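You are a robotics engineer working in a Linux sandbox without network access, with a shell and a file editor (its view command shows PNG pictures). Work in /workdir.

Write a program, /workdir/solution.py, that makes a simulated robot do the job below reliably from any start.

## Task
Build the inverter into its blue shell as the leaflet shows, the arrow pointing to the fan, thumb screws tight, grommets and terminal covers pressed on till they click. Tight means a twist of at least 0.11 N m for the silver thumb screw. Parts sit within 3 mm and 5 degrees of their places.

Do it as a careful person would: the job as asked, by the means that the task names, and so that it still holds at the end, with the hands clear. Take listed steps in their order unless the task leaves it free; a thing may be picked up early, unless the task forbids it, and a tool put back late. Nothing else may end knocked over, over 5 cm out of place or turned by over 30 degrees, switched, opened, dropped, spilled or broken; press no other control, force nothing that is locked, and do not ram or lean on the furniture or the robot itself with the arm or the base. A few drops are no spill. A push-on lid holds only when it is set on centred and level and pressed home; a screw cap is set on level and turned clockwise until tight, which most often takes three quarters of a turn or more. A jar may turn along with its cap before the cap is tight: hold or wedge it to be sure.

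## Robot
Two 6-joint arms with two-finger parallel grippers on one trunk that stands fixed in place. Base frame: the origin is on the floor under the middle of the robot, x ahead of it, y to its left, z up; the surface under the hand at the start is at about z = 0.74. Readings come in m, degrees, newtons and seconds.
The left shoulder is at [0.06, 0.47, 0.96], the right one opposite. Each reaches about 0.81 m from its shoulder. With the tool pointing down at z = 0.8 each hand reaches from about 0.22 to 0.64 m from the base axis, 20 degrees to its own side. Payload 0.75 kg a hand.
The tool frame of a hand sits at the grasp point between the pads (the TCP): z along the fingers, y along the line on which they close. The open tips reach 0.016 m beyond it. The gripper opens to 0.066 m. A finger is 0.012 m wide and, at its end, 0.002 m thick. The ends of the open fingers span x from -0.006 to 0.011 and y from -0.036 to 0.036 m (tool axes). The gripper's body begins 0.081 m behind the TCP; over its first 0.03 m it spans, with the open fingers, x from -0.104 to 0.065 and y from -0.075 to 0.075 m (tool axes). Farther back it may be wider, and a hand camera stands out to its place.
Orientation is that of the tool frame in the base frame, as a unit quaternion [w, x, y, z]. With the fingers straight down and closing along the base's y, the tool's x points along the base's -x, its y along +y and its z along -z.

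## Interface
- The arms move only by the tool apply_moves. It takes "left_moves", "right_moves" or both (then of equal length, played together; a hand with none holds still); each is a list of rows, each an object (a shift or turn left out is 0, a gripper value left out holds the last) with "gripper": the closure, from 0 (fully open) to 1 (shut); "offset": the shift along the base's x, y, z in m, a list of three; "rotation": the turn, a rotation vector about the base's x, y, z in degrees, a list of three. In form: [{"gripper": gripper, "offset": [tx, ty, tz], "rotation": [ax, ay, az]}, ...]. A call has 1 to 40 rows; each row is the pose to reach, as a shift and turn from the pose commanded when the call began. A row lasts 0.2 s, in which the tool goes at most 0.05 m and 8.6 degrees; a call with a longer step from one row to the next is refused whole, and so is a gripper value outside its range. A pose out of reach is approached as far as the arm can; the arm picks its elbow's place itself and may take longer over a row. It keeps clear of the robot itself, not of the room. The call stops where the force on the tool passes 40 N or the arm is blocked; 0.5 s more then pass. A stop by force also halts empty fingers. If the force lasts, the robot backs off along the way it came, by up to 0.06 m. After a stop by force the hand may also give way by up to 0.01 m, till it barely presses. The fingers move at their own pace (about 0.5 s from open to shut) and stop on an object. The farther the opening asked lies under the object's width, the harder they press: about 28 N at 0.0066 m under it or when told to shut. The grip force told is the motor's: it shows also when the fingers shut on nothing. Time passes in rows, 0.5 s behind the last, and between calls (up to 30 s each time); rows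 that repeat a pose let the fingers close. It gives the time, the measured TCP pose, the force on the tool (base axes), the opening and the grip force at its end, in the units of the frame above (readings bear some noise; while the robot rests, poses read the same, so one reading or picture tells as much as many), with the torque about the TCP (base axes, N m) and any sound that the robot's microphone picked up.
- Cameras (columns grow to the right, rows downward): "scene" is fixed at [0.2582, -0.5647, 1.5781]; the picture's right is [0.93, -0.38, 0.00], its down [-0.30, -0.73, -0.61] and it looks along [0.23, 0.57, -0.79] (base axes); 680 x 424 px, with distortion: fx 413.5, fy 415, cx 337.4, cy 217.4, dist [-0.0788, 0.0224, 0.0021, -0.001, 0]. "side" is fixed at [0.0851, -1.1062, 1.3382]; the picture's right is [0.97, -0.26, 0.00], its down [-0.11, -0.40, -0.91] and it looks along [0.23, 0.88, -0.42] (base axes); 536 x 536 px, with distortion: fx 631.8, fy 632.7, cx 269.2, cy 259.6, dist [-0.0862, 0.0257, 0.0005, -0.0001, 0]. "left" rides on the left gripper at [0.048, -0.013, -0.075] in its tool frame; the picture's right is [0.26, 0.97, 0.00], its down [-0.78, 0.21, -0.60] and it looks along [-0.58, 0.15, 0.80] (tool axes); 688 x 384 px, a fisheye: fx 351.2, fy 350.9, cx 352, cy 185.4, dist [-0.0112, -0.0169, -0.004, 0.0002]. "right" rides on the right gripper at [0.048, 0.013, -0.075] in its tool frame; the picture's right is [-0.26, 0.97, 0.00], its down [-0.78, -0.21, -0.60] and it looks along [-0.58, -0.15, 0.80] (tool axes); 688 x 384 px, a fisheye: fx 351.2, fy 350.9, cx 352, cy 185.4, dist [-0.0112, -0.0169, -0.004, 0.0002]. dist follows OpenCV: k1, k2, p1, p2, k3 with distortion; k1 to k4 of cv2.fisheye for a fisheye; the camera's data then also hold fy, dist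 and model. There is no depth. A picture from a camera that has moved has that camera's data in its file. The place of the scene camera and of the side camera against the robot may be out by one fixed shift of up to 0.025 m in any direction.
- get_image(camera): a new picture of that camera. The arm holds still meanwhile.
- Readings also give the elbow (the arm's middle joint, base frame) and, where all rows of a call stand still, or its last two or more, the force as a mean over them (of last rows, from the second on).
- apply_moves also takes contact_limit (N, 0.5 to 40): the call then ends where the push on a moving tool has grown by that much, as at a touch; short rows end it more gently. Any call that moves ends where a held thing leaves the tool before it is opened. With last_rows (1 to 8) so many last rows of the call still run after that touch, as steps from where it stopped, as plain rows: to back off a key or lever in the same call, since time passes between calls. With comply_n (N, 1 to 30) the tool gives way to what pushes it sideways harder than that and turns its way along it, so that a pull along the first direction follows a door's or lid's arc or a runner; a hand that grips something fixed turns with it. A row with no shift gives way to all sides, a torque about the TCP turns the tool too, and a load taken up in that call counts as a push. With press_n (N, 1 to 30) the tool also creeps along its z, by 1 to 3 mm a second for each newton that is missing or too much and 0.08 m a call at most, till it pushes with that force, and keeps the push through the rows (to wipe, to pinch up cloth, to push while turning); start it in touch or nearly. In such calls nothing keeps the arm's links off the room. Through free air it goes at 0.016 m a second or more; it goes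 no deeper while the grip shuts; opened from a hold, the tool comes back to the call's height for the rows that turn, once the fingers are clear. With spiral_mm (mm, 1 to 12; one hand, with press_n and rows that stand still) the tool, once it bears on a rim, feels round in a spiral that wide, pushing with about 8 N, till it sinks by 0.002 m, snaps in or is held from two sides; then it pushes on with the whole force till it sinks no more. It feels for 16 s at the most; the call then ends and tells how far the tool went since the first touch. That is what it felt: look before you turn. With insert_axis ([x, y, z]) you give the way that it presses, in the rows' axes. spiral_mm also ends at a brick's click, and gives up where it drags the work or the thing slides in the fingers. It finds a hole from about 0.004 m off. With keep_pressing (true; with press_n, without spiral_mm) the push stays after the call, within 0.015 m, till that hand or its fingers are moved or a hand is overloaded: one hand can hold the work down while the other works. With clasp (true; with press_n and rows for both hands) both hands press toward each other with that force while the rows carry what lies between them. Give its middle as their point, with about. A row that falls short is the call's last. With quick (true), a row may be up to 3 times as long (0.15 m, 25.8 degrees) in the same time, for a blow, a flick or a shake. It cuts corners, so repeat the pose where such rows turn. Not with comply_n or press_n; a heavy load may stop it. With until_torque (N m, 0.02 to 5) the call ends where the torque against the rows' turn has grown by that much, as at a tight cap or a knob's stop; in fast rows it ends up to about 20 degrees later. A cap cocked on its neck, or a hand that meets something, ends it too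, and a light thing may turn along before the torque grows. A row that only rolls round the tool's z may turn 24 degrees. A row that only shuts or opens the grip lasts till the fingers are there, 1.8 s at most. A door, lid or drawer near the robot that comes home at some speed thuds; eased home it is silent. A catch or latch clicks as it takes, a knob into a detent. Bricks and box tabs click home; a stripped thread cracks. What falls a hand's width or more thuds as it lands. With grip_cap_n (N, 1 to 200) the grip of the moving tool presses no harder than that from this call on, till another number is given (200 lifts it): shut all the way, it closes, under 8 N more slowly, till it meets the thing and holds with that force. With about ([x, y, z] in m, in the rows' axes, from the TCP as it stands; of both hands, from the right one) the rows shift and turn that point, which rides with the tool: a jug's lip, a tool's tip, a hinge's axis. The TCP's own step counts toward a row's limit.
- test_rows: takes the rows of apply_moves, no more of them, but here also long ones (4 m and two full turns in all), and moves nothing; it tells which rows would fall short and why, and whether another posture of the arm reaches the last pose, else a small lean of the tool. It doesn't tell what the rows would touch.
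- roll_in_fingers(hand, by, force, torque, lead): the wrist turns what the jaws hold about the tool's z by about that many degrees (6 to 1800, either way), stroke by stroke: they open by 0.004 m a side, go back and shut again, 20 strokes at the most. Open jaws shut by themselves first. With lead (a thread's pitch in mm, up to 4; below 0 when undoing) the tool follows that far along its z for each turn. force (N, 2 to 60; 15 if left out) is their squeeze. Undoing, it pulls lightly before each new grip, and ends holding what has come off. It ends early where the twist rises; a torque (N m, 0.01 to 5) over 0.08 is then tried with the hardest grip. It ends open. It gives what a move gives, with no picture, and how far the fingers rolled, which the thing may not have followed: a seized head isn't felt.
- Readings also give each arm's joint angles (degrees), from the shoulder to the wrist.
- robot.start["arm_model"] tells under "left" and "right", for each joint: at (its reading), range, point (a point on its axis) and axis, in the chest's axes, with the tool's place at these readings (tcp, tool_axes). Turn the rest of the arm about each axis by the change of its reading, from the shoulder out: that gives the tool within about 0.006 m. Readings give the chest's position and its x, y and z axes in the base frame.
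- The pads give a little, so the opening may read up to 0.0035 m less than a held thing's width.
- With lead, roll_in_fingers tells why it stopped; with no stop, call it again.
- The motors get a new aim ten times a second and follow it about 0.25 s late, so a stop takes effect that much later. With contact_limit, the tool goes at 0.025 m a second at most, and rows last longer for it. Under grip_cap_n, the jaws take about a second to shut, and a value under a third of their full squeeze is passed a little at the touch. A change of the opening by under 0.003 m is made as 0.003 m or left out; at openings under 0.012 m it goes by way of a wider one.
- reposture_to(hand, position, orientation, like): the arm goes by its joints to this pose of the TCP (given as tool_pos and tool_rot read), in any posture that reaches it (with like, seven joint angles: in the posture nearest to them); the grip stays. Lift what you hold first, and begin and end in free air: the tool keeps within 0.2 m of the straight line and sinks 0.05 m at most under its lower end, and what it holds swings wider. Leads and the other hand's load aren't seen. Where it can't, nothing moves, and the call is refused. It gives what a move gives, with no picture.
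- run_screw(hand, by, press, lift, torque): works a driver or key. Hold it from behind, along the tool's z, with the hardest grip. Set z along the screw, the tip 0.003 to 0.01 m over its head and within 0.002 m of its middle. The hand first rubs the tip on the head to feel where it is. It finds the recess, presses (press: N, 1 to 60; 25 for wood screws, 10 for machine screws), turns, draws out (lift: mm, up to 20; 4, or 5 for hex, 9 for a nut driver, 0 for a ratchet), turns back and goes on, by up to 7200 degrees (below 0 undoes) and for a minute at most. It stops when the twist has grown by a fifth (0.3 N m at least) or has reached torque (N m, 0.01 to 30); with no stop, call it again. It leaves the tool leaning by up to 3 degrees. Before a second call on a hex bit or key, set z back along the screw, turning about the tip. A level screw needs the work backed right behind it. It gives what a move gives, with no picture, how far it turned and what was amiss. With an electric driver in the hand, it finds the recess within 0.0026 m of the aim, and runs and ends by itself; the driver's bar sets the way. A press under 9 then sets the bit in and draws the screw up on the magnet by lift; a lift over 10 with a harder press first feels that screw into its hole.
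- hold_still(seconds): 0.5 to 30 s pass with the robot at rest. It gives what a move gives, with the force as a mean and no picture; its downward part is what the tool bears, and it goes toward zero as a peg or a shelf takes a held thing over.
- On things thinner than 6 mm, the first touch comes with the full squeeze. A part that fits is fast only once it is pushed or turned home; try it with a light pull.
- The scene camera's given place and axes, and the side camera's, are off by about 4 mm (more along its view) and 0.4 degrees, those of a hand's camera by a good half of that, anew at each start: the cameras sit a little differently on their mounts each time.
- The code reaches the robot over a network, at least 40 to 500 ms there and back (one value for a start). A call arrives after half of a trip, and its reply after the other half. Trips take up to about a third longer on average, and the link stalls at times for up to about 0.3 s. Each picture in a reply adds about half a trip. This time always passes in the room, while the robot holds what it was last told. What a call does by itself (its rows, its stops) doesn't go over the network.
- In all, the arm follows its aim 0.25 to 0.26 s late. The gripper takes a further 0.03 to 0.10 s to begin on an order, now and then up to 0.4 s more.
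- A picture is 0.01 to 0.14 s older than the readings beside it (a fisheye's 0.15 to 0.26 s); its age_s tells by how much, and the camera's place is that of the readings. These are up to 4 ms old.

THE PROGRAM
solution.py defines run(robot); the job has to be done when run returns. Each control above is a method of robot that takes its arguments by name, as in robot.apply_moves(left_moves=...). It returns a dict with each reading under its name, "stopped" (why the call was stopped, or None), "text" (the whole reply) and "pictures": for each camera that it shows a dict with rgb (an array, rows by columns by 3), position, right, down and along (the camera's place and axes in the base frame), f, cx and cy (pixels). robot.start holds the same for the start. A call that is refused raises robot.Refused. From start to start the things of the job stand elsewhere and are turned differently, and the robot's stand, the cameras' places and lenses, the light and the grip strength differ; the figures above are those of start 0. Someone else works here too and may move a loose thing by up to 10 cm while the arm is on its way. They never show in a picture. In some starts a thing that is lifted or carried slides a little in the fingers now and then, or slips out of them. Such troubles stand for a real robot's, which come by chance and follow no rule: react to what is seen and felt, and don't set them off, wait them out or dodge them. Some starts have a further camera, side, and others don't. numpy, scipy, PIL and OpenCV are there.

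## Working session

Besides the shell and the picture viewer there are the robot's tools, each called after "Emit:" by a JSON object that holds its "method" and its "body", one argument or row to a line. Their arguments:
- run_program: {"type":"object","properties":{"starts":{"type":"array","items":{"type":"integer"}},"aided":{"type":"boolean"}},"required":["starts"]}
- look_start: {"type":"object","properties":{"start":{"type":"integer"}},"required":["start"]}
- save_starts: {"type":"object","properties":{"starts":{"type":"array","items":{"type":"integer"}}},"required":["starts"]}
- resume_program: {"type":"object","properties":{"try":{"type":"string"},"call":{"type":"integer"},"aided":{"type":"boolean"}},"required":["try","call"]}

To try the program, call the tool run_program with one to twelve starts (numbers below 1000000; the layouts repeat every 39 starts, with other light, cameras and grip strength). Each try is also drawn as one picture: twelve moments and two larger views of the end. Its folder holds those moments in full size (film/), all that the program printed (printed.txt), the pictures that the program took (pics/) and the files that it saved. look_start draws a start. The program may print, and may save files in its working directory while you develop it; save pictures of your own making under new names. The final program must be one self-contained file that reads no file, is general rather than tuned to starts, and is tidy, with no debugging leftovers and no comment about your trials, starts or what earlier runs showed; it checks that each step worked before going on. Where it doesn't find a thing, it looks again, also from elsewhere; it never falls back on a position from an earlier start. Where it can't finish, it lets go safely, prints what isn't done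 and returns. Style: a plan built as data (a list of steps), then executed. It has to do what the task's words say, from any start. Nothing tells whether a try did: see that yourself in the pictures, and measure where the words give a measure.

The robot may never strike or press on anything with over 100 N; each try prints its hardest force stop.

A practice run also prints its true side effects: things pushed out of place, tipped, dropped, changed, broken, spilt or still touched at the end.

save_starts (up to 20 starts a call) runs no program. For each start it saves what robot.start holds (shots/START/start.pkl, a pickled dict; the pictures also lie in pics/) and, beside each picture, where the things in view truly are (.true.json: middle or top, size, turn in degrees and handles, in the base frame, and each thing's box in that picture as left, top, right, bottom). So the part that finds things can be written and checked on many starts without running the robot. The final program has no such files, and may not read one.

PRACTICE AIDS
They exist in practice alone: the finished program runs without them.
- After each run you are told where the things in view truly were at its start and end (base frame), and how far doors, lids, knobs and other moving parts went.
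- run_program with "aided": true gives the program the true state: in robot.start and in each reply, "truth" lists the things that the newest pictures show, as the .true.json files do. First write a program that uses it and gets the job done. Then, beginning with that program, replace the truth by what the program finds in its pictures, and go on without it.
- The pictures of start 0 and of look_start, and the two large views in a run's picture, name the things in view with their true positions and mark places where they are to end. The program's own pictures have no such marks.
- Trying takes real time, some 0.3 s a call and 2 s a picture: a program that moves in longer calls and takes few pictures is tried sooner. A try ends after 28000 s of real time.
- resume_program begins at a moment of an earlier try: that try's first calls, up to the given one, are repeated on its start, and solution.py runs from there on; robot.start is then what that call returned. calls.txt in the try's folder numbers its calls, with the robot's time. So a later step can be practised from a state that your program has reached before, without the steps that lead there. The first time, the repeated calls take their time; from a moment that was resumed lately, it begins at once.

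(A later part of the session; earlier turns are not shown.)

```bash
cd /workdir && cat src/j_find.py src/k_survey.py src/l_ways.py
```

```text
# ---------------------------------------------------------------- finding things in pictures

Match = namedtuple("Match", "score gain T rest")
TELLING = ("yellow", "red", "copper", "brass")


class Chart:
    """A grid on a level of the base frame, onto which pictures are laid as if seen from above."""

    def __init__(self, centre, half, step):
        self.step = step
        x, y = (c + step * np.arange(-round(h / step), round(h / step) + 1) for c, h in zip(centre, np.ones(2) * half))
        self.points = np.stack([*np.meshgrid(x, y, indexing="ij"), np.full((len(x), len(y)), centre[2])], -1).astype(np.float32)

    def cells(self, points):
        return (points[..., :2] - self.points[0, 0, :2]) / self.step

    def lay(self, view, hidden=(), rim=3 * MM):
        """Where the grid falls in a picture, and what each cell is worth: less from afar, nothing where a `hidden` shape covers or shades it."""
        eye = view.T[:3, 3]
        uv = view.project(self.points)
        height = eye[2] - self.points[0, 0, 2]
        covered = np.zeros(uv.shape[:2], np.uint8)
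        for shape, T in hidden:
            for solid in shape.solids:
                corners = apply(T, solid.corners)
                rays = np.vstack([corners, corners * (1, 1, 0) + TABLE * Z]) - eye
                shadow = self.cells(eye - rays * height / np.minimum(rays[:, 2:], -0.03))
                cv2.fillConvexPoly(covered, cv2.convexHull(shadow[:, ::-1].round().astype(np.int32)), 1)
        covered = cv2.dilate(covered, np.ones((2 * round(rim / self.step) + 1,) * 2))
        worth = view.sample(view.clear, uv) * (1 - covered) * (height ** 2 / ((self.points - eye) ** 2).sum(axis=-1)) ** 2
        return uv, np.float32(worth)

    def blur(self, image, width):
        return cv2.GaussianBlur(image, (0, 0), width / self.step)

    def share(self, views, paint, hidden=()):
        """How much of each cell has a paint, over all pictures."""
        total = weight = np.float32(0)
        for view in views:
            uv, worth = self.lay(view, hidden)
            if worth.max() > 0.05:
                total, weight = total + worth * view.sample(view.shows(paint), uv) / 255, weight + worth
        return total / (weight + 0.05) + np.zeros(self.points.shape[:2], np.float32)

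    def peaks(self, image, apart, count):
        """The places of the highest values."""
        image, found = image.copy(), []
        for _ in range(count):
            i, j = np.unravel_index(image.argmax(), image.shape)
            if image[i, j] > 0.05:
                found.append(self.points[i, j].astype(float))
                cv2.circle(image, (int(j), int(i)), round(apart / self.step), 0, -1)
        return found


def evidence(view, paint, uv):
    """For (1) or against (-1) a paint at some pixels. Bare bench speaks against it most."""
    like, bench = (view.sample(view.shows(p), uv) / np.float32(255) for p in (paint, "bench"))
    return like - (1 - like) * (0.25 + 0.75 * bench)


def match(views, shape, rests, at, hidden=()):
    """The resting pose near a point in which a shape best explains the best few pictures, or None."""
    step = float(np.clip(shape.radius / 18, 0.8 * MM, 5 * MM))
    margin = round((0.45 * shape.radius + 4 * MM) / step)
    chart = Chart(at, 1.25 * shape.radius + margin * step, step)
    inner = (slice(margin, -margin),) * 2
    laid = [(view, *chart.lay(view, hidden, 0)) for view in views if norm(view.T[:3, 3] - at) < 0.45]
    laid = [(view.T[:3, 3], worth, {p: worth * evidence(view, p, uv) for p in set(shape.paints) - {"", "any"}})
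            for view, uv, worth in sorted(laid, key=lambda one: -one[2][inner].sum())[:3]]
    points, best = chart.points[inner], None
    for rest in rests if laid else ():
        for T in spins(np.eye(4), rest.turns):
            T = shift(at[0], at[1], TABLE) @ T @ rest.T
            T[:2, 3] += at[:2] - apply(T, shape.middle)[:2]
            gain, most = 0, 0
            for eye, worth, votes in laid:
                solid = shape.cast(apply(inv(T), eye), unit(points.reshape(-1, 3) - eye) @ T[:3, :3])[1]
                paints = shape.paints[solid].reshape(points.shape[:2])
                stencils = {p: np.float32(paints == p) * (3 if p in TELLING and p != shape.paints[0] else 1) for p in votes}
                own = sum(cv2.matchTemplate(votes[p], stencils[p], cv2.TM_CCORR) for p in votes)
                gain = gain + (own + 3 * cv2.dilate(own, np.ones((2 * round(1.6 * MM / step) + 1,) * 2))) / 4
                most = most + cv2.matchTemplate(worth + np.float32(0.05), sum(stencils.values()), cv2.TM_CCORR)
            i, j = np.unravel_index(gain.argmax(), gain.shape)
            if best is None or gain[i, j] * step ** 2 > best.gain:
                best = Match(gain[i, j] / most[i, j], gain[i, j] * step ** 2, shift((i - margin) * step, (j - margin) * step) @ T, rest)
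    return best


def without_lines(image, length):
    """An image less the straight streaks in it that are at least so many cells long."""
    streaks, half = 0, length // 2
    for angle in np.radians(np.arange(0, 180, 12)):
        end = np.round(half * np.array([np.cos(angle), np.sin(angle)])).astype(int)
        line = cv2.line(np.zeros((2 * half + 1,) * 2, np.uint8), (half - end).tolist(), (half + end).tolist(), 1)
        streaks = np.maximum(streaks, cv2.morphologyEx(image, cv2.MORPH_OPEN, line))
    return image - streaks


def search(views, kind, centre, half, hidden=(), count=1):
    """The best matches for a kind of thing within an area, the best first."""
    size, found = kind.shape.radius, []
    chart = Chart(np.r_[centre[:2], TABLE + apply(kind.rests[0].T, kind.shape.middle)[2]], half, np.clip(size / 8, 1.5 * MM, 6 * MM))
    share = chart.blur(chart.share(views, kind.shape.paints[0], hidden), size / 8)
    if kind.small:
        share = without_lines(share, round(3.5 * size / chart.step))
    share = chart.blur(cv2.morphologyEx(share, cv2.MORPH_OPEN, np.ones((1 + round(7 * MM / chart.step),) * 2)), size / 3)
    matches = [match(views, kind.shape, kind.rests, spot, hidden) for spot in chart.peaks(share, 1.2 * size, count + 1 + 3 * (size < 0.04))]
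    for one in sorted(filter(None, matches), key=lambda m: -m.gain * max(m.score, 0)):
        if all(norm((one.T - other.T)[:2, 3]) > 0.9 * size for other in found):
            found.append(one)
    return found


def largest_patch(mask):
    count, labels, stats, _ = cv2.connectedComponentsWithStats(np.uint8(mask))
    return labels == 1 + stats[1:, cv2.CC_STAT_AREA].argmax() if count > 1 else None


def find_bounds(views):
    """Where the bench ends, as a flat shape of what lies round it, and where the leaflet stands; each with its pose."""
    chart = Chart((0.52, 0, TABLE), (0.38, 0.75), 4 * MM)
    top = largest_patch(cv2.morphologyEx(np.uint8(chart.share(views, "bench") > 0.5), cv2.MORPH_OPEN, np.ones((4, 4))))
    if top is None:
        raise Trouble("the bench is not to be seen")
    x, y = (np.where(top, chart.points[..., k], np.nan) / MM for k in (0, 1))
    near = np.percentile(np.nanmin(x[:, top.any(axis=0)], axis=0), 25)
    rows = y[top.any(axis=1)][3:90]
    right, left = np.percentile(np.nanmin(rows, axis=1), 8), np.percentile(np.nanmax(rows, axis=1), 85)
    bounds = [(Shape([box(*sides, (-1, 0), "any") for sides in (
        ((0, near), (-900, 900)), ((0, 1000), (-900, right)), ((0, 1000), (left, 900)))], 20.0), shift(z=TABLE))]
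    paper = (chart.share(views, "paper", bounds) > 0.4) & (chart.points[..., 0] > near * MM + 0.3)
    paper = largest_patch(cv2.morphologyEx(np.uint8(paper), cv2.MORPH_CLOSE, np.ones((5, 5))))
    if paper is not None and paper.sum() > 100:
        corners = cv2.approxPolyDP(cv2.convexHull(chart.points[paper][:, :2].copy()), 0.012, True)[:, 0]
        sides = [(a, b) for a, b in zip(corners, np.roll(corners, -1, axis=0)) if abs(wrap(heading(b - a) + 90)) < 30]
        for a, b in sorted(sides, key=lambda side: -norm(side[1] - side[0]))[:1]:
            bounds.append((leaflet(), flat(*(a + b) / 2, heading(b - a) + 90)))
    return bounds


# ---------------------------------------------------------------- looking over the bench

TOUR = [(0.28, 0.46), (0.28, 0.26), (0.28, 0.06), (0.47, 0.06), (0.47, 0.26), (0.47, 0.46), (0.65, 0.4), (0.65, 0.22), (0.63, 0.04)]
WHOLE_BENCH = (0.48, 0.0), (0.31, 0.58)


def calibrate(cell):
    """Find how each camera sits on its hand, and park the arms."""
    for arm in cell.arms:
        seen = arm.sight_fingers(cell.robot.start["pictures"][arm.side])
        arm.swing_to(PARKED)
        if not (seen or arm.sight_fingers(arm.picture())):
            raise Trouble("the %s camera does not show its fingers" % arm.side)


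def tour(cell):
    """Pictures of the whole bench, from each hand over its own half."""
    views = []
    for arm, (x, y) in itertools.product(cell.arms, TOUR):
        with suppress(Blind):
            views.append(cell.look_at((x, -y * arm.chain.sense, TABLE), 0.25, arms=[arm]))
    return views


def revisit(cell, views, things):
    """Measure things in earlier pictures, which also tells better where those were taken from."""
    present = [arm.reply for arm in cell.arms]
    for view in views:
        view.arm.read(view.reply)
        cell.measure_in(view, things)
    for arm, reply in zip(cell.arms, present):
        arm.read(reply)
    for view in views:
        view.T = view.arm.chain.forward(view.q + view.arm.joints.offset) @ view.arm.camera.T


def known(cell, kind):
    """What is not to be mistaken for a kind of thing: all that has been found, but for what it may lie on, and what is round the bench."""
    under = cell.all(STRIP) if kind.small else cell.all(STAND) if kind in (LINER, PAD) else cell.all(RACK) if kind in (FAN, OUTLET) else []
    return cell.scenery(under)[:-1] + ([] if kind in (LOWER, UPPER) else cell.bounds[:1])


def oriented(views, kind, T):
    """A pose or its reverse, whichever the pictures show the thing's marks for."""
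    def marks(T):
        places, half, paint = kind.marks
        return sum(Chart(p, half * MM, MM).share(views, paint).mean() for p in apply(T, np.array(places) * MM))

    return max(spins(T, 2), key=marks) if kind.marks else T


def inspect(cell, thing, kind, spot):
    """Look closely whether a lost thing lies at a spot, and how; from another side too if one picture leaves doubt."""
    views, strip = [], cell.one(STRIP)
    rests = thing.kind.rests if strip.shape.depth(apply(inv(strip.pose), [spot]))[0] < 0 else kind.rests
    with suppress(Blind):
        while len(views) < 2:
            views.append(cell.look_at(spot, 0.14 + 0.8 * kind.shape.radius, unlike=views[0] if views else None))
            found = match(views, kind.shape, rests, spot, known(cell, thing.kind))
            if found is None or found.score < kind.sure:
                continue
            thing.lie(oriented(views, kind, found.T), found.rest, 2, 10)
            if thing.haunts and not kind.small and thing.kind is not LOWER:
                thing.loosen(thing.leeway([0, 0, 4], [5, 5, 0]))
            cell.measure_in(views[-1], cell.riders(thing), [thing])
            doubtful = len(views) == 1 and found.score < 0.65
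            if max([fit.cover for fit in views[-1].fits.values()], default=0) > kind.least + (0.3 if doubtful else 0.1):
                return
            thing.lose()
            thing.haunts.pop()


def find(cell, views, kind, centre, half):
    """Look for the lost things of a kind in an area of some pictures. Tells whether all have been found."""
    lost = [t for t in cell.all(kind) if t.lost]
    solids = [Solid(apply(inv(lost[0].pose) @ t.pose, s.corners) / MM, s.paint) for t in cell.riders(lost[0]) for s in t.shape.solids]
    whole = replace(kind, shape=Shape(solids), rests=kind.rests[:1] if kind is SCREW else kind.rests)
    for found in search(views, whole, centre, half, known(cell, kind), len(lost)):
        if lost and found.score > kind.sure / 2:
            inspect(cell, lost[0], whole, apply(found.T, kind.shape.middle))
            lost = [t for t in lost if t.lost]
    return not lost


def seek(cell, thing):
    """Find a lost thing again: near where it last was, or else anywhere on the bench. Tells whether it was found."""
    views = []
    for spot in [np.r_[haunt[:2], TABLE] for haunt in thing.haunts[:-3:-1]]:
        for k in range(2):
            with suppress(Blind):
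                views.append(cell.look_at(spot, 0.26, unlike=views[-1] if k and views else None))
                if find(cell, views, thing.kind, spot, 0.13):
                    return True
    return find(cell, views + tour(cell), thing.kind, *WHOLE_BENCH)


def survey(cell):
    """Find all things: the large ones, by which the cameras are placed, then the small ones."""
    views = tour(cell)
    for kinds in ((LOWER, UPPER, LINER), (BOARD, FAN, OUTLET, RACK, STAND, STRIP)):
        cell.bounds = find_bounds(views)
        things = [cell.add(kind) for kind in kinds]
        for thing in filter(lambda thing: thing.lost, things * 2):
            held = {RACK: FAN, STAND: LINER}.get(thing.kind)
            area = (cell.one(held).middle, 0.08) if held else WHOLE_BENCH
            for found in search(views, thing.kind, *area, known(cell, thing.kind))[:1]:
                if found.score > thing.kind.sure:
                    thing.lie(oriented(views, thing.kind, found.T), found.rest, 10, 5)
        revisit(cell, views, things)
        for thing in things:
            if not (thing.lost or thing.kind in (RACK, STAND) or any(thing in view.fits for view in views)):
                thing.lose()
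    for kind in (PAD, RED_COVER, BLACK_COVER, GROMMET, SCREW):
        for _ in range(kind.count):
            cell.add(kind)
    for kind in dict.fromkeys(thing.kind for thing in cell.things if thing.lost and thing.kind not in (RACK, STAND)):
        with suppress(Trouble):
            find(cell, views, kind, *WHOLE_BENCH)


# ---------------------------------------------------------------- choosing grasps, and sites at which to change them

Entry = namedtuple("Entry", "heights hover lead slack")  # where a part may catch on its way in, and how true its `lead` must be there
Site = namedtuple("Site", "T fee host entry rest seat", defaults=[None])  # T: a part's pose there; fee: the cost of a stop there on the way
Leg = namedtuple("Leg", "thing arm grasp pick site place")  # pick, place: the part's poses, spun to suit the grasp
FLAT_ENTRY = Entry((0.0,), 0.03, np.eye(4), (3, 3, 1.2, 1.5, 1.5, 8))
SCREW_TIP, SCREW_SLACK = shift(z=-0.0175), (0.35, 0.35, 1.2, 1.5, 1.5, 9)


class Floor(Chart):
    """How much free bench there is round each spot."""

    def __init__(self, scenery):
        super().__init__((0.52, 0, TABLE), (0.42, 0.7), 2 * MM)
        free = np.pad(np.ones(np.subtract(self.points.shape[:2], 2), np.uint8), 1)
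        for shape, T in scenery:
            for solid in shape.solids:
                cv2.fillConvexPoly(free, cv2.convexHull(self.cells(apply(T, solid.corners))[:, ::-1].round().astype(np.int32)), 0)
        self.room = cv2.distanceTransform(free, cv2.DIST_L2, 5) * self.step

    def clearance(self, shape, poses):
        """How far a shape keeps from all else in each of many poses."""
        found = []
        for some in np.array_split(poses, 1 + len(poses) // 1000):
            cells = self.cells(shape.footprint @ some[:, :2, :3].transpose(0, 2, 1) + some[:, None, :2, 3]) + 0.5
            found.append(self.room.ravel()[np.ravel_multi_index(cells.astype(int).T, self.room.shape, "clip")].min(axis=0))
        return np.concatenate(found)


def level_poses(xs, ys, yaws):
    poses = np.tile([flat(0, 0, yaw) for yaw in yaws], (len(xs), len(ys), 1, 1, 1))
    poses[..., 0, 3], poses[..., 1, 3] = xs[:, None, None], ys[:, None]
    return poses.reshape(-1, 4, 4)


def reach_costs(cell, grasps, poses):
    """What it costs to work at each pose of a part, for each arm and each grasp."""
    if len(poses) > 1 and len(poses) * len(grasps) > 30000:
        return np.vstack([reach_costs(cell, grasps, some) for some in np.array_split(poses, 2)])
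    tools = poses[..., None, :, :] @ np.array([g.T for g in grasps])
    tools[..., 2, 3] += 0.025
    leaning = (np.arccos(np.clip(-tools[..., 2, 2], -1, 1)) / 1.0) ** 2 + np.array([g.cost for g in grasps]) / 2
    return np.stack([effort(arm, tools) + leaning for arm in cell.arms], axis=-2)


def steepness(grasp):
    return round(angle_between(grasp.T[:3, 2], -Z))


def crowding(grasp, at, scenery, out=0.025 * Z):
    """The cost of what stands near the open hand on a part at a pose, and on its ways from there; infinite if it touches."""
    T, (jaws, body) = at @ grasp.T, hand(grasp.opening)
    least = 0.006
    for away in (0 * Z, out / 3, out, -0.008 * T[:3, 2], -0.02 * T[:3, 2], -0.04 * T[:3, 2]):
        least = room([jaws], pose(away) @ T, scenery, least)
        if least < 0.0005:
            return np.inf
    behind = room([body], T, scenery, 0.012)
    return np.inf if behind < 0 else ((0.006 - least) / 0.005) ** 2 + ((0.012 - behind) / 0.012) ** 2


def roomy(kind, seat):
    """Where the open hand must have room on a part that is built in. The liner is let go with the fingers nearly shut."""
    return shift(z=0.03) @ seat if kind is LINER else seat


def resting_sites(cell, things):
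    """Where a part may be put down for a while: on the free bench, and a screw in the strip."""
    kind, sites = things[0].kind, []
    moving = cell.riders(things[0]) if len(things) == 1 else ()
    floor = Floor(cell.scenery(moving) + cell.bounds)
    tipped = kind.small and kind is not SCREW and any(t.rest and t.rest.lying for t in things)
    for rest in [] if kind in (FAN, OUTLET) else kind.rests[:1 + tipped]:
        yaws = [0] if rest.turns == 1 else range(0, 360 if rest.lying else 360 // kind.sides, 30)
        apart = 0.035 if rest.lying else 0.025
        poses = level_poses(np.arange(0.225, 0.66, apart), np.arange(-0.4, 0.41, apart), yaws) @ rest.T
        sites += [Site(T, 2 + max(0, 1 - free / 0.05) + rest.lying, cell.bench, FLAT_ENTRY, rest)
                  for T, free in zip(poses, floor.clearance(kind.shape, poses)) if free > 0.012]
    for x, radius in STRIP_HOLES if kind is SCREW else ():
        height = 0.0215 if radius < 3 else 0.0185
        T = cell.one(STRIP).pose @ shift(x * MM, 0, height)
        if all(norm((t.pose - T)[:2, 3]) > 0.012 for t in cell.things if t.kind.small):
            sites.append(Site(T, 1 if radius < 3 else 2.5, cell.one(STRIP), Entry((0.0315 - height,), 0.02, SCREW_TIP, SCREW_SLACK), kind.rests[1]))
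    return sites


class Relay:
    """The ways by which the hands may get one of some like parts from where it lies to other sites, in one leg or more.

    `cost` has a row for each pose at each site, the parts' own sites first, and a column for each arm and grasp.
    """

    def __init__(self, cell, things, sites, steepest=90, rough=False):
        self.cell, self.things, self.kind = cell, things, things[0].kind
        self.sites = [Site(t.pose, np.inf, None, None, t.rest) for t in things] + sites
        self.grasps, self.vetted = self.kind.rough_grasps if rough else self.kind.grasps, set()
        like = {lying: self.kind.alike(np.eye(4), lying) for lying in (False, True)}
        poses = [site.T @ like[bool(site.rest and site.rest.lying)] for site in self.sites]
        counts = [len(p) for p in poses]
        self.poses, self.first = np.vstack(poses), np.cumsum([0] + counts[:-1])
        self.site = np.repeat(np.arange(len(counts)), counts)
        self.fees = np.array([site.fee for site in self.sites])
        cost = reach_costs(cell, self.grasps, self.poses)
        for k, grasp in enumerate(self.grasps):
            corners = apply(grasp.T, np.vstack([shape.hull for shape, _ in hand(grasp.opening)]))
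            cost[(self.poses[:, 2, :3] @ corners.T).min(axis=1) + self.poses[:, 2, 3] < TABLE - 0.0006, :, k] = np.inf
            if steepness(grasp) > steepest:
                cost[np.repeat([site.rest is None for site in self.sites], counts), :, k] = np.inf
        self.cost = cost

    def vet(self, row, k):
        """Count in what stands in the way of a grasp at a row's pose. Tells whether that had not been done yet."""
        if (row, k) in self.vetted:
            return False
        self.vetted.add((row, k))
        index, at = self.site[row], self.poses[row]
        site, thing = self.sites[index], self.things[min(index, len(self.things) - 1)]
        scenery = self.cell.scenery(self.cell.riders(thing) if site.host is None or len(self.things) == 1 else ())
        at, out = (roomy(self.kind, at), at[:3, 2]) if site.rest is None else (at, Z)
        self.cost[row, :, k] += crowding(self.grasps[k], at, scenery, self.kind.rise * out)
        return True

    def spread(self):
        """The least costs of getting a part to each row and into each grasp, and whence it comes in each case."""
        cost = self.cost.reshape(len(self.poses), -1)
        at = np.where(np.arange(len(self.sites)) < len(self.things), 0.0, np.inf)
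        for _ in range(4):
            taking = at[self.site, None] + cost
            source, held = taking.argmin(axis=0), taking.min(axis=0)
            leaving = held + cost
            column, arrived = leaving.argmin(axis=1), leaving.min(axis=1)
            at = np.minimum(at, np.minimum.reduceat(arrived, self.first) + self.fees)
        return arrived, column, held, source

    def holds(self, vetted):
        """What it costs to have a part in each arm's hand in each grasp."""
        for row, k in np.argwhere(np.isfinite(self.cost[self.site < len(self.things)]).any(axis=1)) if vetted else ():
            self.vet(row, k)
        return self.spread()[2].reshape(2, -1)

    def way(self, prices):
        """The cost and the legs of the best way to a site, given a price for ending at each."""
        prices = np.r_[np.full(len(self.things), np.inf), prices][self.site]
        for _ in range(1500):
            arrived, column, _, source = self.spread()
            row = (arrived + prices).argmin()
            total, legs = (arrived + prices)[row], []
            while np.isfinite(total) and (not legs or self.site[legs[0][0]] >= len(self.things)):
                if legs:
                    rows = np.flatnonzero(self.site == self.site[legs[0][0]])
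                    row = rows[arrived[rows].argmin()]
                legs.insert(0, (source[column[row]], row, *divmod(column[row], len(self.grasps))))
            if not any([self.vet(row, k) for start, end, _, k in legs for row in (start, end)]):
                return total, [Leg(self.things[self.site[legs[0][0]]], self.cell.arms[arm], self.grasps[k], self.poses[start],
                                   self.sites[self.site[end]], self.poses[end]) for start, end, arm, k in legs]
        return np.inf, []
```

```bash
cd /workdir && cat src/m_stance.py src/n_skill.py
```

```text
# ---------------------------------------------------------------- choosing where the case stands

Move = namedtuple("Move", "cost sweep leg")  # sweep: the poses that the case passes through on this leg
UPPER_SEAT = shift(z=0.03)
FIN_GRASPS = [g._replace(T=UPPER_SEAT @ g.T) for x in (0, -45, 45)
              for g in pinches((x, 0, 42), (Y, -Y), 41.6, 8, (0, 22, -22, 42, -42), 14, abs(x) / 150)]
WALL_GRASPS = [g for x, y in ((-27, -44.5), (-50, -44.5), (36, 44.5), (55, 44.5))
               for g in pinches((x, y, 29.6), (Y, -Y), 3, 15, (0, 22, -22, 42, -42), cost=abs(x) / 150)]
NEVER = 50.0  # the cost of what cannot be done


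def levelled(T):
    return flat(T[0, 3], T[1, 3], heading(T[:3, 0]))


def free_seats(cell, step):
    return [seat for seat in step.seats if not any(t.seat is seat for t in cell.things)]


def loose(cell, kind):
    return [t for t in cell.all(kind) if t.seat is None]


def built_before(kind):
    """The shapes and poses that make up the case when the turn of a kind of part comes."""
    steps = itertools.takewhile(lambda step: step.kind is not kind, PLAN)
    return [(LOWER.shape, np.eye(4))] + [(step.kind.shape, seat) for step in steps for seat in step.seats]


def tightness(clearance):
    return np.where(clearance < 0.008, np.inf, np.maximum(0, 1 - clearance / 0.025))


def under(points, poses, margin):
    """Whether the case in each of many poses comes within a margin of each of some points."""
    x, y = np.moveaxis(np.abs((points[:, :2] - poses[:, None, :2, 3]) @ poses[:, :2, :2]) - margin, -1, 0)
    return (x < 0.118) & (y < 0.046) | (x < 0.095) & (y < 0.072 - margin / 3)


def in_the_way(cell, points, poses):
    """Whether the case in each of many poses would keep the hands from each of some points. Far off, they come in at a slant."""
    ways = np.array([(arm.chain.shoulder - points) * (1, 1, 0) for arm in cell.arms])
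    way = ways[np.linalg.norm(ways, axis=2).argmin(axis=0), np.arange(len(points))]
    slant = np.clip(np.linalg.norm(way, axis=1, keepdims=True) - 0.55, 0, 0.08) * unit(way)
    return under(points, poses, 0.033) | under(points + slant, poses, 0.033)


def strides(A, B):
    """How much of a move it is from each of many poses on the bench to another."""
    turned = np.arccos(np.clip((A[..., :2, 0] * B[..., :2, 0]).sum(axis=-1), -1, 1))
    return np.hypot(np.linalg.norm((A - B)[..., :2, 3], axis=-1) / 0.2, turned)


class Slides:
    """The ways of dragging the case, as a graph with a node for each stance and for each grasp that is within reach there."""

    def __init__(self, poses, neighbours, cost, hindrance):
        self.count = count = len(poses)
        usable = (cost < 3.5) & np.isfinite(hindrance)[:, None]
        stance, column = np.nonzero(usable)
        self.stance, self.column = np.r_[np.arange(count), stance], np.r_[np.full(count, -1), column]
        node = count - 1 + np.cumsum(usable).reshape(usable.shape)
        (a, b), source = neighbours, len(self.stance)
        pair, k = np.nonzero(usable[a] & usable[b])
        toll = strides(poses[a], poses[b])[pair] * (1 + 0.6 * cost[a[pair], k] + 0.3 * hindrance[a[pair]])
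        edges = [(node[a[pair], k], node[b[pair], k], toll), (stance, node[usable], cost[usable] / 2),
                 (node[usable], stance, 2 + cost[usable] / 2), (np.full(count, source), np.arange(count), np.ones(count))]
        start, end, weight = map(np.concatenate, zip(*edges))
        self.graph = coo_matrix((weight + 1e-6, (start, end)), (source + 1,) * 2).tocsr()

    def costs(self, prices):
        """The least cost from each stance, given a price for ending at each."""
        self.graph.data[-self.count:] = prices + 1e-6
        far, self.next = dijkstra(self.graph, indices=len(self.stance), return_predecessors=True, limit=prices.min() + 30)
        return far[:self.count]

    def first_leg(self):
        """The arm and grasp, and the stances, of the first leg from the last stance under the latest prices."""
        nodes = [self.next[self.count - 1]]
        while nodes[-1] >= self.count:
            nodes.append(self.next[nodes[-1]])
        return self.column[nodes[0]], self.stance[nodes[:-1]]


class Stances:
    """The poses in which the case has room on the bench, and what the steps of the job cost in each."""

    def __init__(self, cell):
        self.cell, self.tables = cell, {}
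        grid = np.arange(0.3, 0.66, 0.01), np.arange(-0.36, 0.37, 0.02), np.arange(0, 360, 15)
        poses = level_poses(*grid)
        clearance = Floor([(t.shape, t.pose) for t in cell.things if not t.kind.grasps and not t.lost] + cell.bounds).clearance(LOWER.shape, poses)
        free = np.isfinite(tightness(clearance))
        self.grid, self.tight = poses[free], tightness(clearance[free])
        index = np.where(free, np.cumsum(free) - 1, -1).reshape([len(g) for g in grid])
        index = np.pad(index, ((1, 1), (1, 1), (0, 0)), constant_values=-1)
        ways = [way for way in itertools.product((-1, 0, 1), repeat=3) if 0 < np.abs(way).sum() < 3]
        pairs = np.hstack([(index.ravel(), np.roll(index, way, (0, 1, 2)).ravel()) for way in ways])
        self.neighbours = pairs[:, (pairs >= 0).all(axis=0)]
        self.handles = {closed: [g._replace(cost=g.cost + c) for g in grasps
                                 if (c := crowding(g, np.eye(4), built_before(RED_COVER if closed else UPPER))) < 2]
                        for closed, grasps in ((False, WALL_GRASPS), (True, FIN_GRASPS))}

    def table(self, key, costs):
        """Costs at all stances and, in a last row, where the case stands now."""
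        if key not in self.tables:
            self.tables[key] = costs(self.grid)
        return np.vstack([self.tables[key], costs(self.poses[-1:])])

    def grasping(self, grasps):
        return self.table(id(grasps), lambda poses: reach_costs(self.cell, grasps, poses).reshape(len(poses), -1))

    def filling(self, step, seat):
        """What filling a seat costs at each stance, for each arm and grasp."""
        def costs(poses):
            cost = np.full((len(poses), 2, len(step.kind.grasps)), np.inf)
            for at, k, snug in step.fitting[id(seat)]:
                cost[..., k] = np.minimum(cost[..., k], snug + reach_costs(self.cell, [step.kind.grasps[k]], poses @ at)[..., 0])
            return cost

        steadying = self.grasping(FIN_GRASPS).reshape(len(self.poses), 2, -1).min(axis=2)[:, ::-1, None] / 2 if step.steadied else 0
        return self.table(id(seat), costs) + steadying

    def move(self, steps, stuck):
        """The move of the case that best serves the steps to come, or None if it had better stay.

        The steps are gone through backwards, to find what the rest of the job costs from each stance, later moves included.
        """
        cell, case, here = self.cell, self.cell.one(LOWER), len(self.grid)
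        self.poses = np.vstack([self.grid, levelled(case.pose)[None]])
        near = np.flatnonzero(strides(self.grid, self.poses[here]) < 0.25)
        neighbours = np.hstack([self.neighbours, (near, np.full(len(near), here))])
        later, hindrance, handles = 0, np.r_[self.tight, 0], self.handles[True]
        for step in steps[::-1]:
            parts, seats = loose(cell, step.kind), free_seats(cell, step)
            barred = np.zeros(len(self.poses))
            for part in parts:
                if part in stuck:
                    hindrance[:-1] += np.where(under(part.middle[None], self.grid, 0.015)[:, 0], np.inf, 0)
                    barred += NEVER * in_the_way(cell, part.middle[None], self.poses)[:, 0]
                elif part.kind.small:
                    hindrance[:-1] += 1.5 * in_the_way(cell, part.middle[None], self.grid)[:, 0]
                elif part.parent is None:
                    hindrance[:-1] += tightness(Floor([(part.shape, part.pose)]).clearance(LOWER.shape, self.grid))
            handles = {UPPER: self.handles[False], BOARD: LOWER.grasps}.get(step.kind, handles)
            grip = self.grasping(handles)
            slides = None if handles is LOWER.grasps else Slides(self.poses, neighbours, grip, hindrance)
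            held = Relay(cell, parts, resting_sites(cell, parts)).holds(vetted=step is steps[0])
            costs = [np.minimum((self.filling(step, seat) + held).min(axis=(1, 2)), NEVER) for seat in seats]
            onward = {(): later}
            for left in (c for n in range(len(seats)) for c in itertools.combinations(range(len(seats)), n + 1)):
                value = np.min([costs[k] + onward[tuple(j for j in left if j != k)] for k in left], axis=0) + barred * (len(left) == 1)
                prices = value + hindrance
                moving = slides.costs(prices) if slides else 2 + grip.min(axis=1) + (prices + grip.min(axis=1)).min()
                if step.kind is SCREW and len(left) == len(step.seats):
                    moving = moving + 15  # the upper shell is not fast yet
                later = onward[left] = np.minimum(value, moving)
        if moving[here] > value[here] - 0.3:
            return None
        if slides is None:
            move = self.lift(prices[:-1])
            return move if move and move.cost < value[here] else None
        column, path = slides.first_leg()
        arm, k = divmod(column, len(handles))
        site = Site(self.poses[path[-1]], 0, cell.bench, None, LOWER.rests[0])
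        return Move(moving[here], self.poses[path], Leg(case, cell.arms[arm], handles[k], self.poses[here], site, site.T))

    def lift(self, prices):
        """The best way to carry the case to a stance."""
        cell, case = self.cell, self.cell.one(LOWER)
        best = np.argsort(prices + self.grasping(LOWER.grasps)[:-1].min(axis=1))[:400]
        sites = resting_sites(cell, [case])
        goals = [Site(T, np.inf, cell.bench, FLAT_ENTRY, LOWER.rests[0]) for T in self.grid[best]]
        cost, legs = Relay(cell, [case], sites + goals).way(np.r_[np.full(len(sites), np.inf), prices[best] + 1.2])
        return Move(cost, np.array([leg.place for leg in legs]), legs[0]) if legs else None


# ---------------------------------------------------------------- picking up and putting down

TIPS = pose(PINCH) @ turn(X, 180)
SHORT = 0.0025  # how far above an entry a part is lined up


def sight(cell, arm, thing):
    """Observe a thing that ought to be in view, and give it up for lost if it is not."""
    view = cell.observe(arm, thing)
    glinting = thing.kind is SCREW and thing.rest is SCREW.rests[0] and Chart(thing.pose[:3, 3], 0.005, MM).share([view], "silver").mean() > 0.5
    if not (glinting or set(cell.riders(thing)) & set(view.fits)):
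        thing.lose()
        raise Trouble("the %s is not where it was" % thing.name)


def close_in(cell, leg):
    """Bring the open fingers round a thing and shut them."""
    arm, thing, grasp = leg.arm, leg.thing, leg.grasp
    thing.respin(inv(thing.pose) @ leg.pick if thing.kind.sides > 1 else np.eye(4))

    def goal(short):
        return thing.pose @ grasp.T @ shift(z=-short)

    planned = goal(0)
    cell.attempt = arm, planned
    cell.travel(arm, goal(0.04), grasp.opening)
    for short, pace in ((0.015, 0.025), (0, 0.006)):
        sight(cell, arm, thing)
        if max(np.divide(gap_between(planned, goal(0)), (0.012, 14))) > 1:
            raise Trouble("the %s lies otherwise than it seemed" % thing.name)
        arm.glide(goal(short), pace=pace, free=short > 0)
    arm.settle(goal(0) @ TIPS, TIPS, (1.0, 1.0, 0.6 if grasp.width < 2 or thing.kind is PAD else 0.8, 1.5, 1.5, 1.5), tries=8)
    arm.grip(0)
    if not holds(arm, grasp):
        arm.grip(grasp.opening)
        arm.draw_back(0.04)
        thing.loosen(thing.play())
        raise Trouble("the fingers did not shut on the %s as they should" % thing.name)


def holds(arm, grasp):
    return min(grasp.width - 2, 0.85 * grasp.width - 1) < arm.gap < grasp.width + 1.2 if grasp.width else arm.gap > 2


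def pick(cell, leg):
    """Take hold of a thing and lift it."""
    arm, thing, pinch = leg.arm, leg.thing, leg.grasp.T @ pose(PINCH)
    close_in(cell, leg)
    slid = twist(inv(thing.pose @ pinch) @ arm.tool.pose @ pose(PINCH)) * (1, 0, 1, 0, 1, 0)
    held = pose(PINCH) @ inv(untwist(slid)) @ inv(pinch)
    thing.put(arm.tool, held, carried(inv(held) @ pose(PINCH), doubt([1.2, 0.4, 1.2], [1.5, 3, 1.5])))
    arm.load, arm.leg, arm.busy, thing.haunts = thing, leg, True, [thing.middle]
    arm.glide(pose(thing.kind.rise * Z if thing.rest else 0.03 * thing.pose[:3, 2]) @ arm.tool.pose, pace=0.012, free=False)
    if thing.kind.small:
        arm.draw_back(0.02)
    check_load(cell, arm)


def check_load(cell, arm, *doubted):
    """Observe, and make sure that the hand still holds its part. The liner is too thin to show in the fingers' gap."""
    thing, view = arm.load, cell.observe(arm, *doubted)
    gone = thing.kind is LINER and np.percentile(Chart(thing.middle, 0.025, MM).share([view], "pale"), 80) < 0.4
    if gone or not holds(arm, arm.leg.grasp):
        arm.unload()
        thing.lose()
        raise Trouble("the %s has left the fingers" % thing.name)


class Berth:
    """A held part and the place that it is going to."""

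    def __init__(self, cell, leg):
        self.cell, self.arm, self.thing, self.site, self.lean = cell, leg.arm, leg.thing, leg.site, np.eye(4)
        self.host, self.entry, self.place, self.opening = leg.site.host, leg.site.entry, leg.place, leg.grasp.opening
        self.clicked = False

    @property
    def lead(self):
        return self.thing.T @ self.entry.lead

    @property
    def axis(self):
        return (self.host.pose @ self.place)[:3, 2]

    @property
    def off(self):
        """The part's twist from its place."""
        return twist(inv(self.host.pose @ self.place @ self.lean) @ self.thing.pose)

    def goal(self, height):
        """The tool's pose with the part that far out of its place."""
        return self.host.pose @ self.place @ shift(z=height) @ self.lean @ inv(self.thing.T)

    def look(self):
        check_load(self.cell, self.arm, self.cell.one(LOWER))

    def approach(self):
        self.cell.attempt = self.arm, self.goal(0)
        self.cell.travel(self.arm, self.goal(self.entry.heights[0] + self.entry.hover))
        self.look()

    def enter(self, height):
        """Line the part up over a height at which it may catch, and take it a little way past."""
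        arm = self.arm
        arm.glide(self.goal(height + 0.006), pace=0.012, free=height == self.entry.heights[0])
        for _ in range(1 + (self.site.entry is not FLAT_ENTRY)):
            self.look()
            arm.settle(self.goal(height) @ self.lead, self.lead, self.entry.slack, SHORT)
        arm.advance(self.lead, min(SHORT + 0.003, self.off[2] + 0.001))

    def rub(self, force, reach):
        self.arm.rub(self.goal(self.off[2] - 0.0015), self.lead, force, reach)

    def sink(self, depth):
        """Ease the part down to a height, rubbing it free where it catches. Tells whether it got there."""
        rubs, stride, flat = 0, 0.003, self.entry.heights[0] == 0
        for _ in range(15):
            height = max(depth, self.off[2] - stride)
            self.arm.glide(self.goal(height), pace=0.003, free=False)
            if height > depth and self.off[2] < height + stride / 2:
                stride = 0.008
                continue
            if height == depth or rubs % 2:
                self.look()
            if self.off[2] < max(depth, 0) + (0.0035 if flat else 0.0012 + 0.0004 * min(rubs, 3)):
                return True
            if flat or rubs == 4:
                break
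            self.rub(2 + 1.5 * rubs, 0.0015 + 0.0005 * rubs)
            rubs, stride = rubs + 1, 0.004
        return False

    def back_out(self):
        self.arm.glide(self.goal(self.entry.heights[0] + 0.012), pace=0.006, free=False)

    def work_in(self, depth):
        """Take the part past each height at which it may catch, and down to a depth."""
        heights = self.entry.heights
        for _ in range(3):
            for height, stop in zip(heights, [h + 0.006 for h in heights[1:]] + [depth]):
                self.enter(height)
                if not self.sink(stop):
                    break
            else:
                return
            self.back_out()
        raise Trouble("the %s does not go in" % self.thing.name)

    def insert(self, depth=-0.001):
        self.approach()
        self.work_in(depth)

    def release(self, opening=None):
        """Open the fingers, and take the part to stay where it is, or to drop flat if it leans."""
        arm, thing, rest = self.arm, self.thing, self.site.rest
        arm.relax()
        arm.grip(opening or self.opening)
        arm.unload()
        if rest:
            thing.lie(self.host.pose @ self.place, rest, *((3, 5) if self.host is self.cell.bench else (1, 1)))
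        else:
            off = self.off * ((0, 0, self.off[2] > 0, 0, 0, 0) if thing.kind.small else (0.5, 0.5, 0, 0, 0, 0.5))
            thing.put(self.host, self.place @ untwist(off * (self.lean[2, 2] == 1)), 0)
            thing.loosen(thing.play())
        thing.rest, thing.seat, self.lean = rest, self.site.seat, np.eye(4)
        self.cell.one(LOWER).loosen(self.cell.one(LOWER).leeway([0.7, 0.7, 0], [0, 0, 0.4]))

    def let_go(self, opening=None):
        self.release(opening)
        self.arm.draw_back(0.035)

    def seen(self):
        """Whether the part shows about where it was let go, from here or else from other sides."""
        cell, thing = self.cell, self.thing
        view = cell.observe(self.arm, thing)
        for astray in (0, 1):
            if thing not in view.fits:
                thing.loosen(astray * thing.leeway([3, 3, 5], 5))
                view = cell.look_at(thing.middle, 0.14 + 0.8 * thing.shape.radius, thing, unlike=view)
        return thing in view.fits

    def confirm(self):
        if not self.seen():
            self.thing.lose()
            raise Trouble("the %s is not to be seen in its place" % self.thing.name)

    @property
    def home(self):
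        """Whether the part is believed to sit in its place."""
        if self.thing.kind.small:
            return abs(self.off[2]) < (0.0022 if self.thing.kind is SCREW else 0.0013)
        return norm(self.off[:3] * (1, 1, 0.8)) < 0.0028 and np.degrees(norm(self.off[3:])) < 4.5


def anchored(leg):
    """The leg with its place told in the frame of the site's host, so that it follows what is learnt of the host."""
    return leg._replace(place=inv(leg.site.host.pose) @ leg.place)


def shift_part(cell, leg):
    """Carry a part to a site where it rests."""
    leg = anchored(leg)
    pick(cell, leg)
    berth = Berth(cell, leg)
    berth.insert()
    berth.let_go()
    if leg.site.rest.lying or not berth.seen():
        leg.thing.lose()
        if not seek(cell, leg.thing):
            raise Trouble("the %s is nowhere to be seen" % leg.thing.name)


def fetch(cell, step):
    """Get a part for a step into the hand that can build it in, by way of other sites if need be. Returns the last leg."""
    parts, host = loose(cell, step.kind), cell.one(step.host)
    for _ in range(5):
        sites = resting_sites(cell, parts)
        goals = [Site(host.pose @ (seat if host.kind is LOWER else inv(host.seat) @ seat), np.inf, host, step.entry, None, seat) for seat in free_seats(cell, step)]
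        _, legs = Relay(cell, parts, sites + goals, step.steepest).way(np.r_[np.full(len(sites), np.inf), np.zeros(len(goals))])
        if not legs:
            if not (step.kind.small and any(set_aside(cell, part, cell.one(LOWER).pose[None], True) for part in parts)):
                break
        elif len(legs) == 1:
            leg = anchored(legs[0])
            pick(cell, leg)
            return leg
        else:
            shift_part(cell, legs[0])
            parts = [legs[0].thing]
    raise Trouble("there is no way to bring the %s" % step.kind.name)


def set_aside(cell, thing, sweep, rough=False):
    """Take a small part out of the way of the case, best to where both hands reach it. Tells whether there was a way."""
    sites = [site for site in resting_sites(cell, [thing]) if not rough or site.rest.lying]
    if not sites or rough and not (thing.rest and thing.rest.lying):
        return False
    relay, points = Relay(cell, [thing], sites, rough=rough), np.array([site.T[:3, 3] for site in sites])
    reach = np.minimum(np.minimum.reduceat(relay.cost.min(axis=2), relay.first)[1:], 3).sum(axis=1) / 2
    prices = np.where([site.host is cell.bench for site in sites], 3 + reach + under(points, sweep, 0.07).any(axis=0), 0)
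    _, legs = relay.way(np.where(in_the_way(cell, points, sweep).any(axis=0), np.inf, relay.fees[1:] + prices))
    if legs:
        shift_part(cell, legs[0])
    return bool(legs) or not rough and set_aside(cell, thing, sweep, True)


def slide(cell, move):
    """Drag the case along the bench."""
    arm, case = move.leg.arm, move.leg.thing
    close_in(cell, move.leg)
    try:
        for stop in [*move.sweep[3:-2:3], move.leg.place, move.leg.place]:
            if max(np.divide(gap_between(case.pose, stop), (0.005, 4))) > 1:
                hold = inv(case.pose) @ arm.tool.pose
                pull = arm.yielding(3.5 * unit((stop @ hold - arm.tool.pose)[:3, 3]), PINCH)
                arm.play([aim + pull for aim in arm.aims_for(arm.line(stop @ hold, 0.012))[:-1]])
                arm.relax()
                case.lie(levelled(arm.tool.pose @ inv(hold)), case.rest, 3, 3)
                cell.observe(arm, case)
    finally:
        arm.grip(move.leg.grasp.opening)
        case.loosen(case.leeway([1.5, 1.5, 0], [0, 0, 1]))
        arm.draw_back(0.05)
    sight(cell, arm, case)


def stand_case(cell, stances, steps):
    """Move the case, as far as that helps, to where the hands reach what comes next. Small parts are kept clear of it."""
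    stuck = []
    for _ in range(20):
        move = stances.move(steps, stuck)
        sweep = move.sweep if move else cell.one(LOWER).pose[None]
        later = [t for t in cell.things if t.kind.small and t.seat is None and (move or t.kind is not steps[0].kind)]
        blocking = [t for t in later if t not in stuck and in_the_way(cell, t.middle[None], sweep).any()]
        if blocking:
            stuck += [] if set_aside(cell, blocking[0], sweep) else blocking[:1]
        elif move is None:
            return
        elif move.leg.site.entry:
            shift_part(cell, move.leg)
        else:
            slide(cell, move)
```

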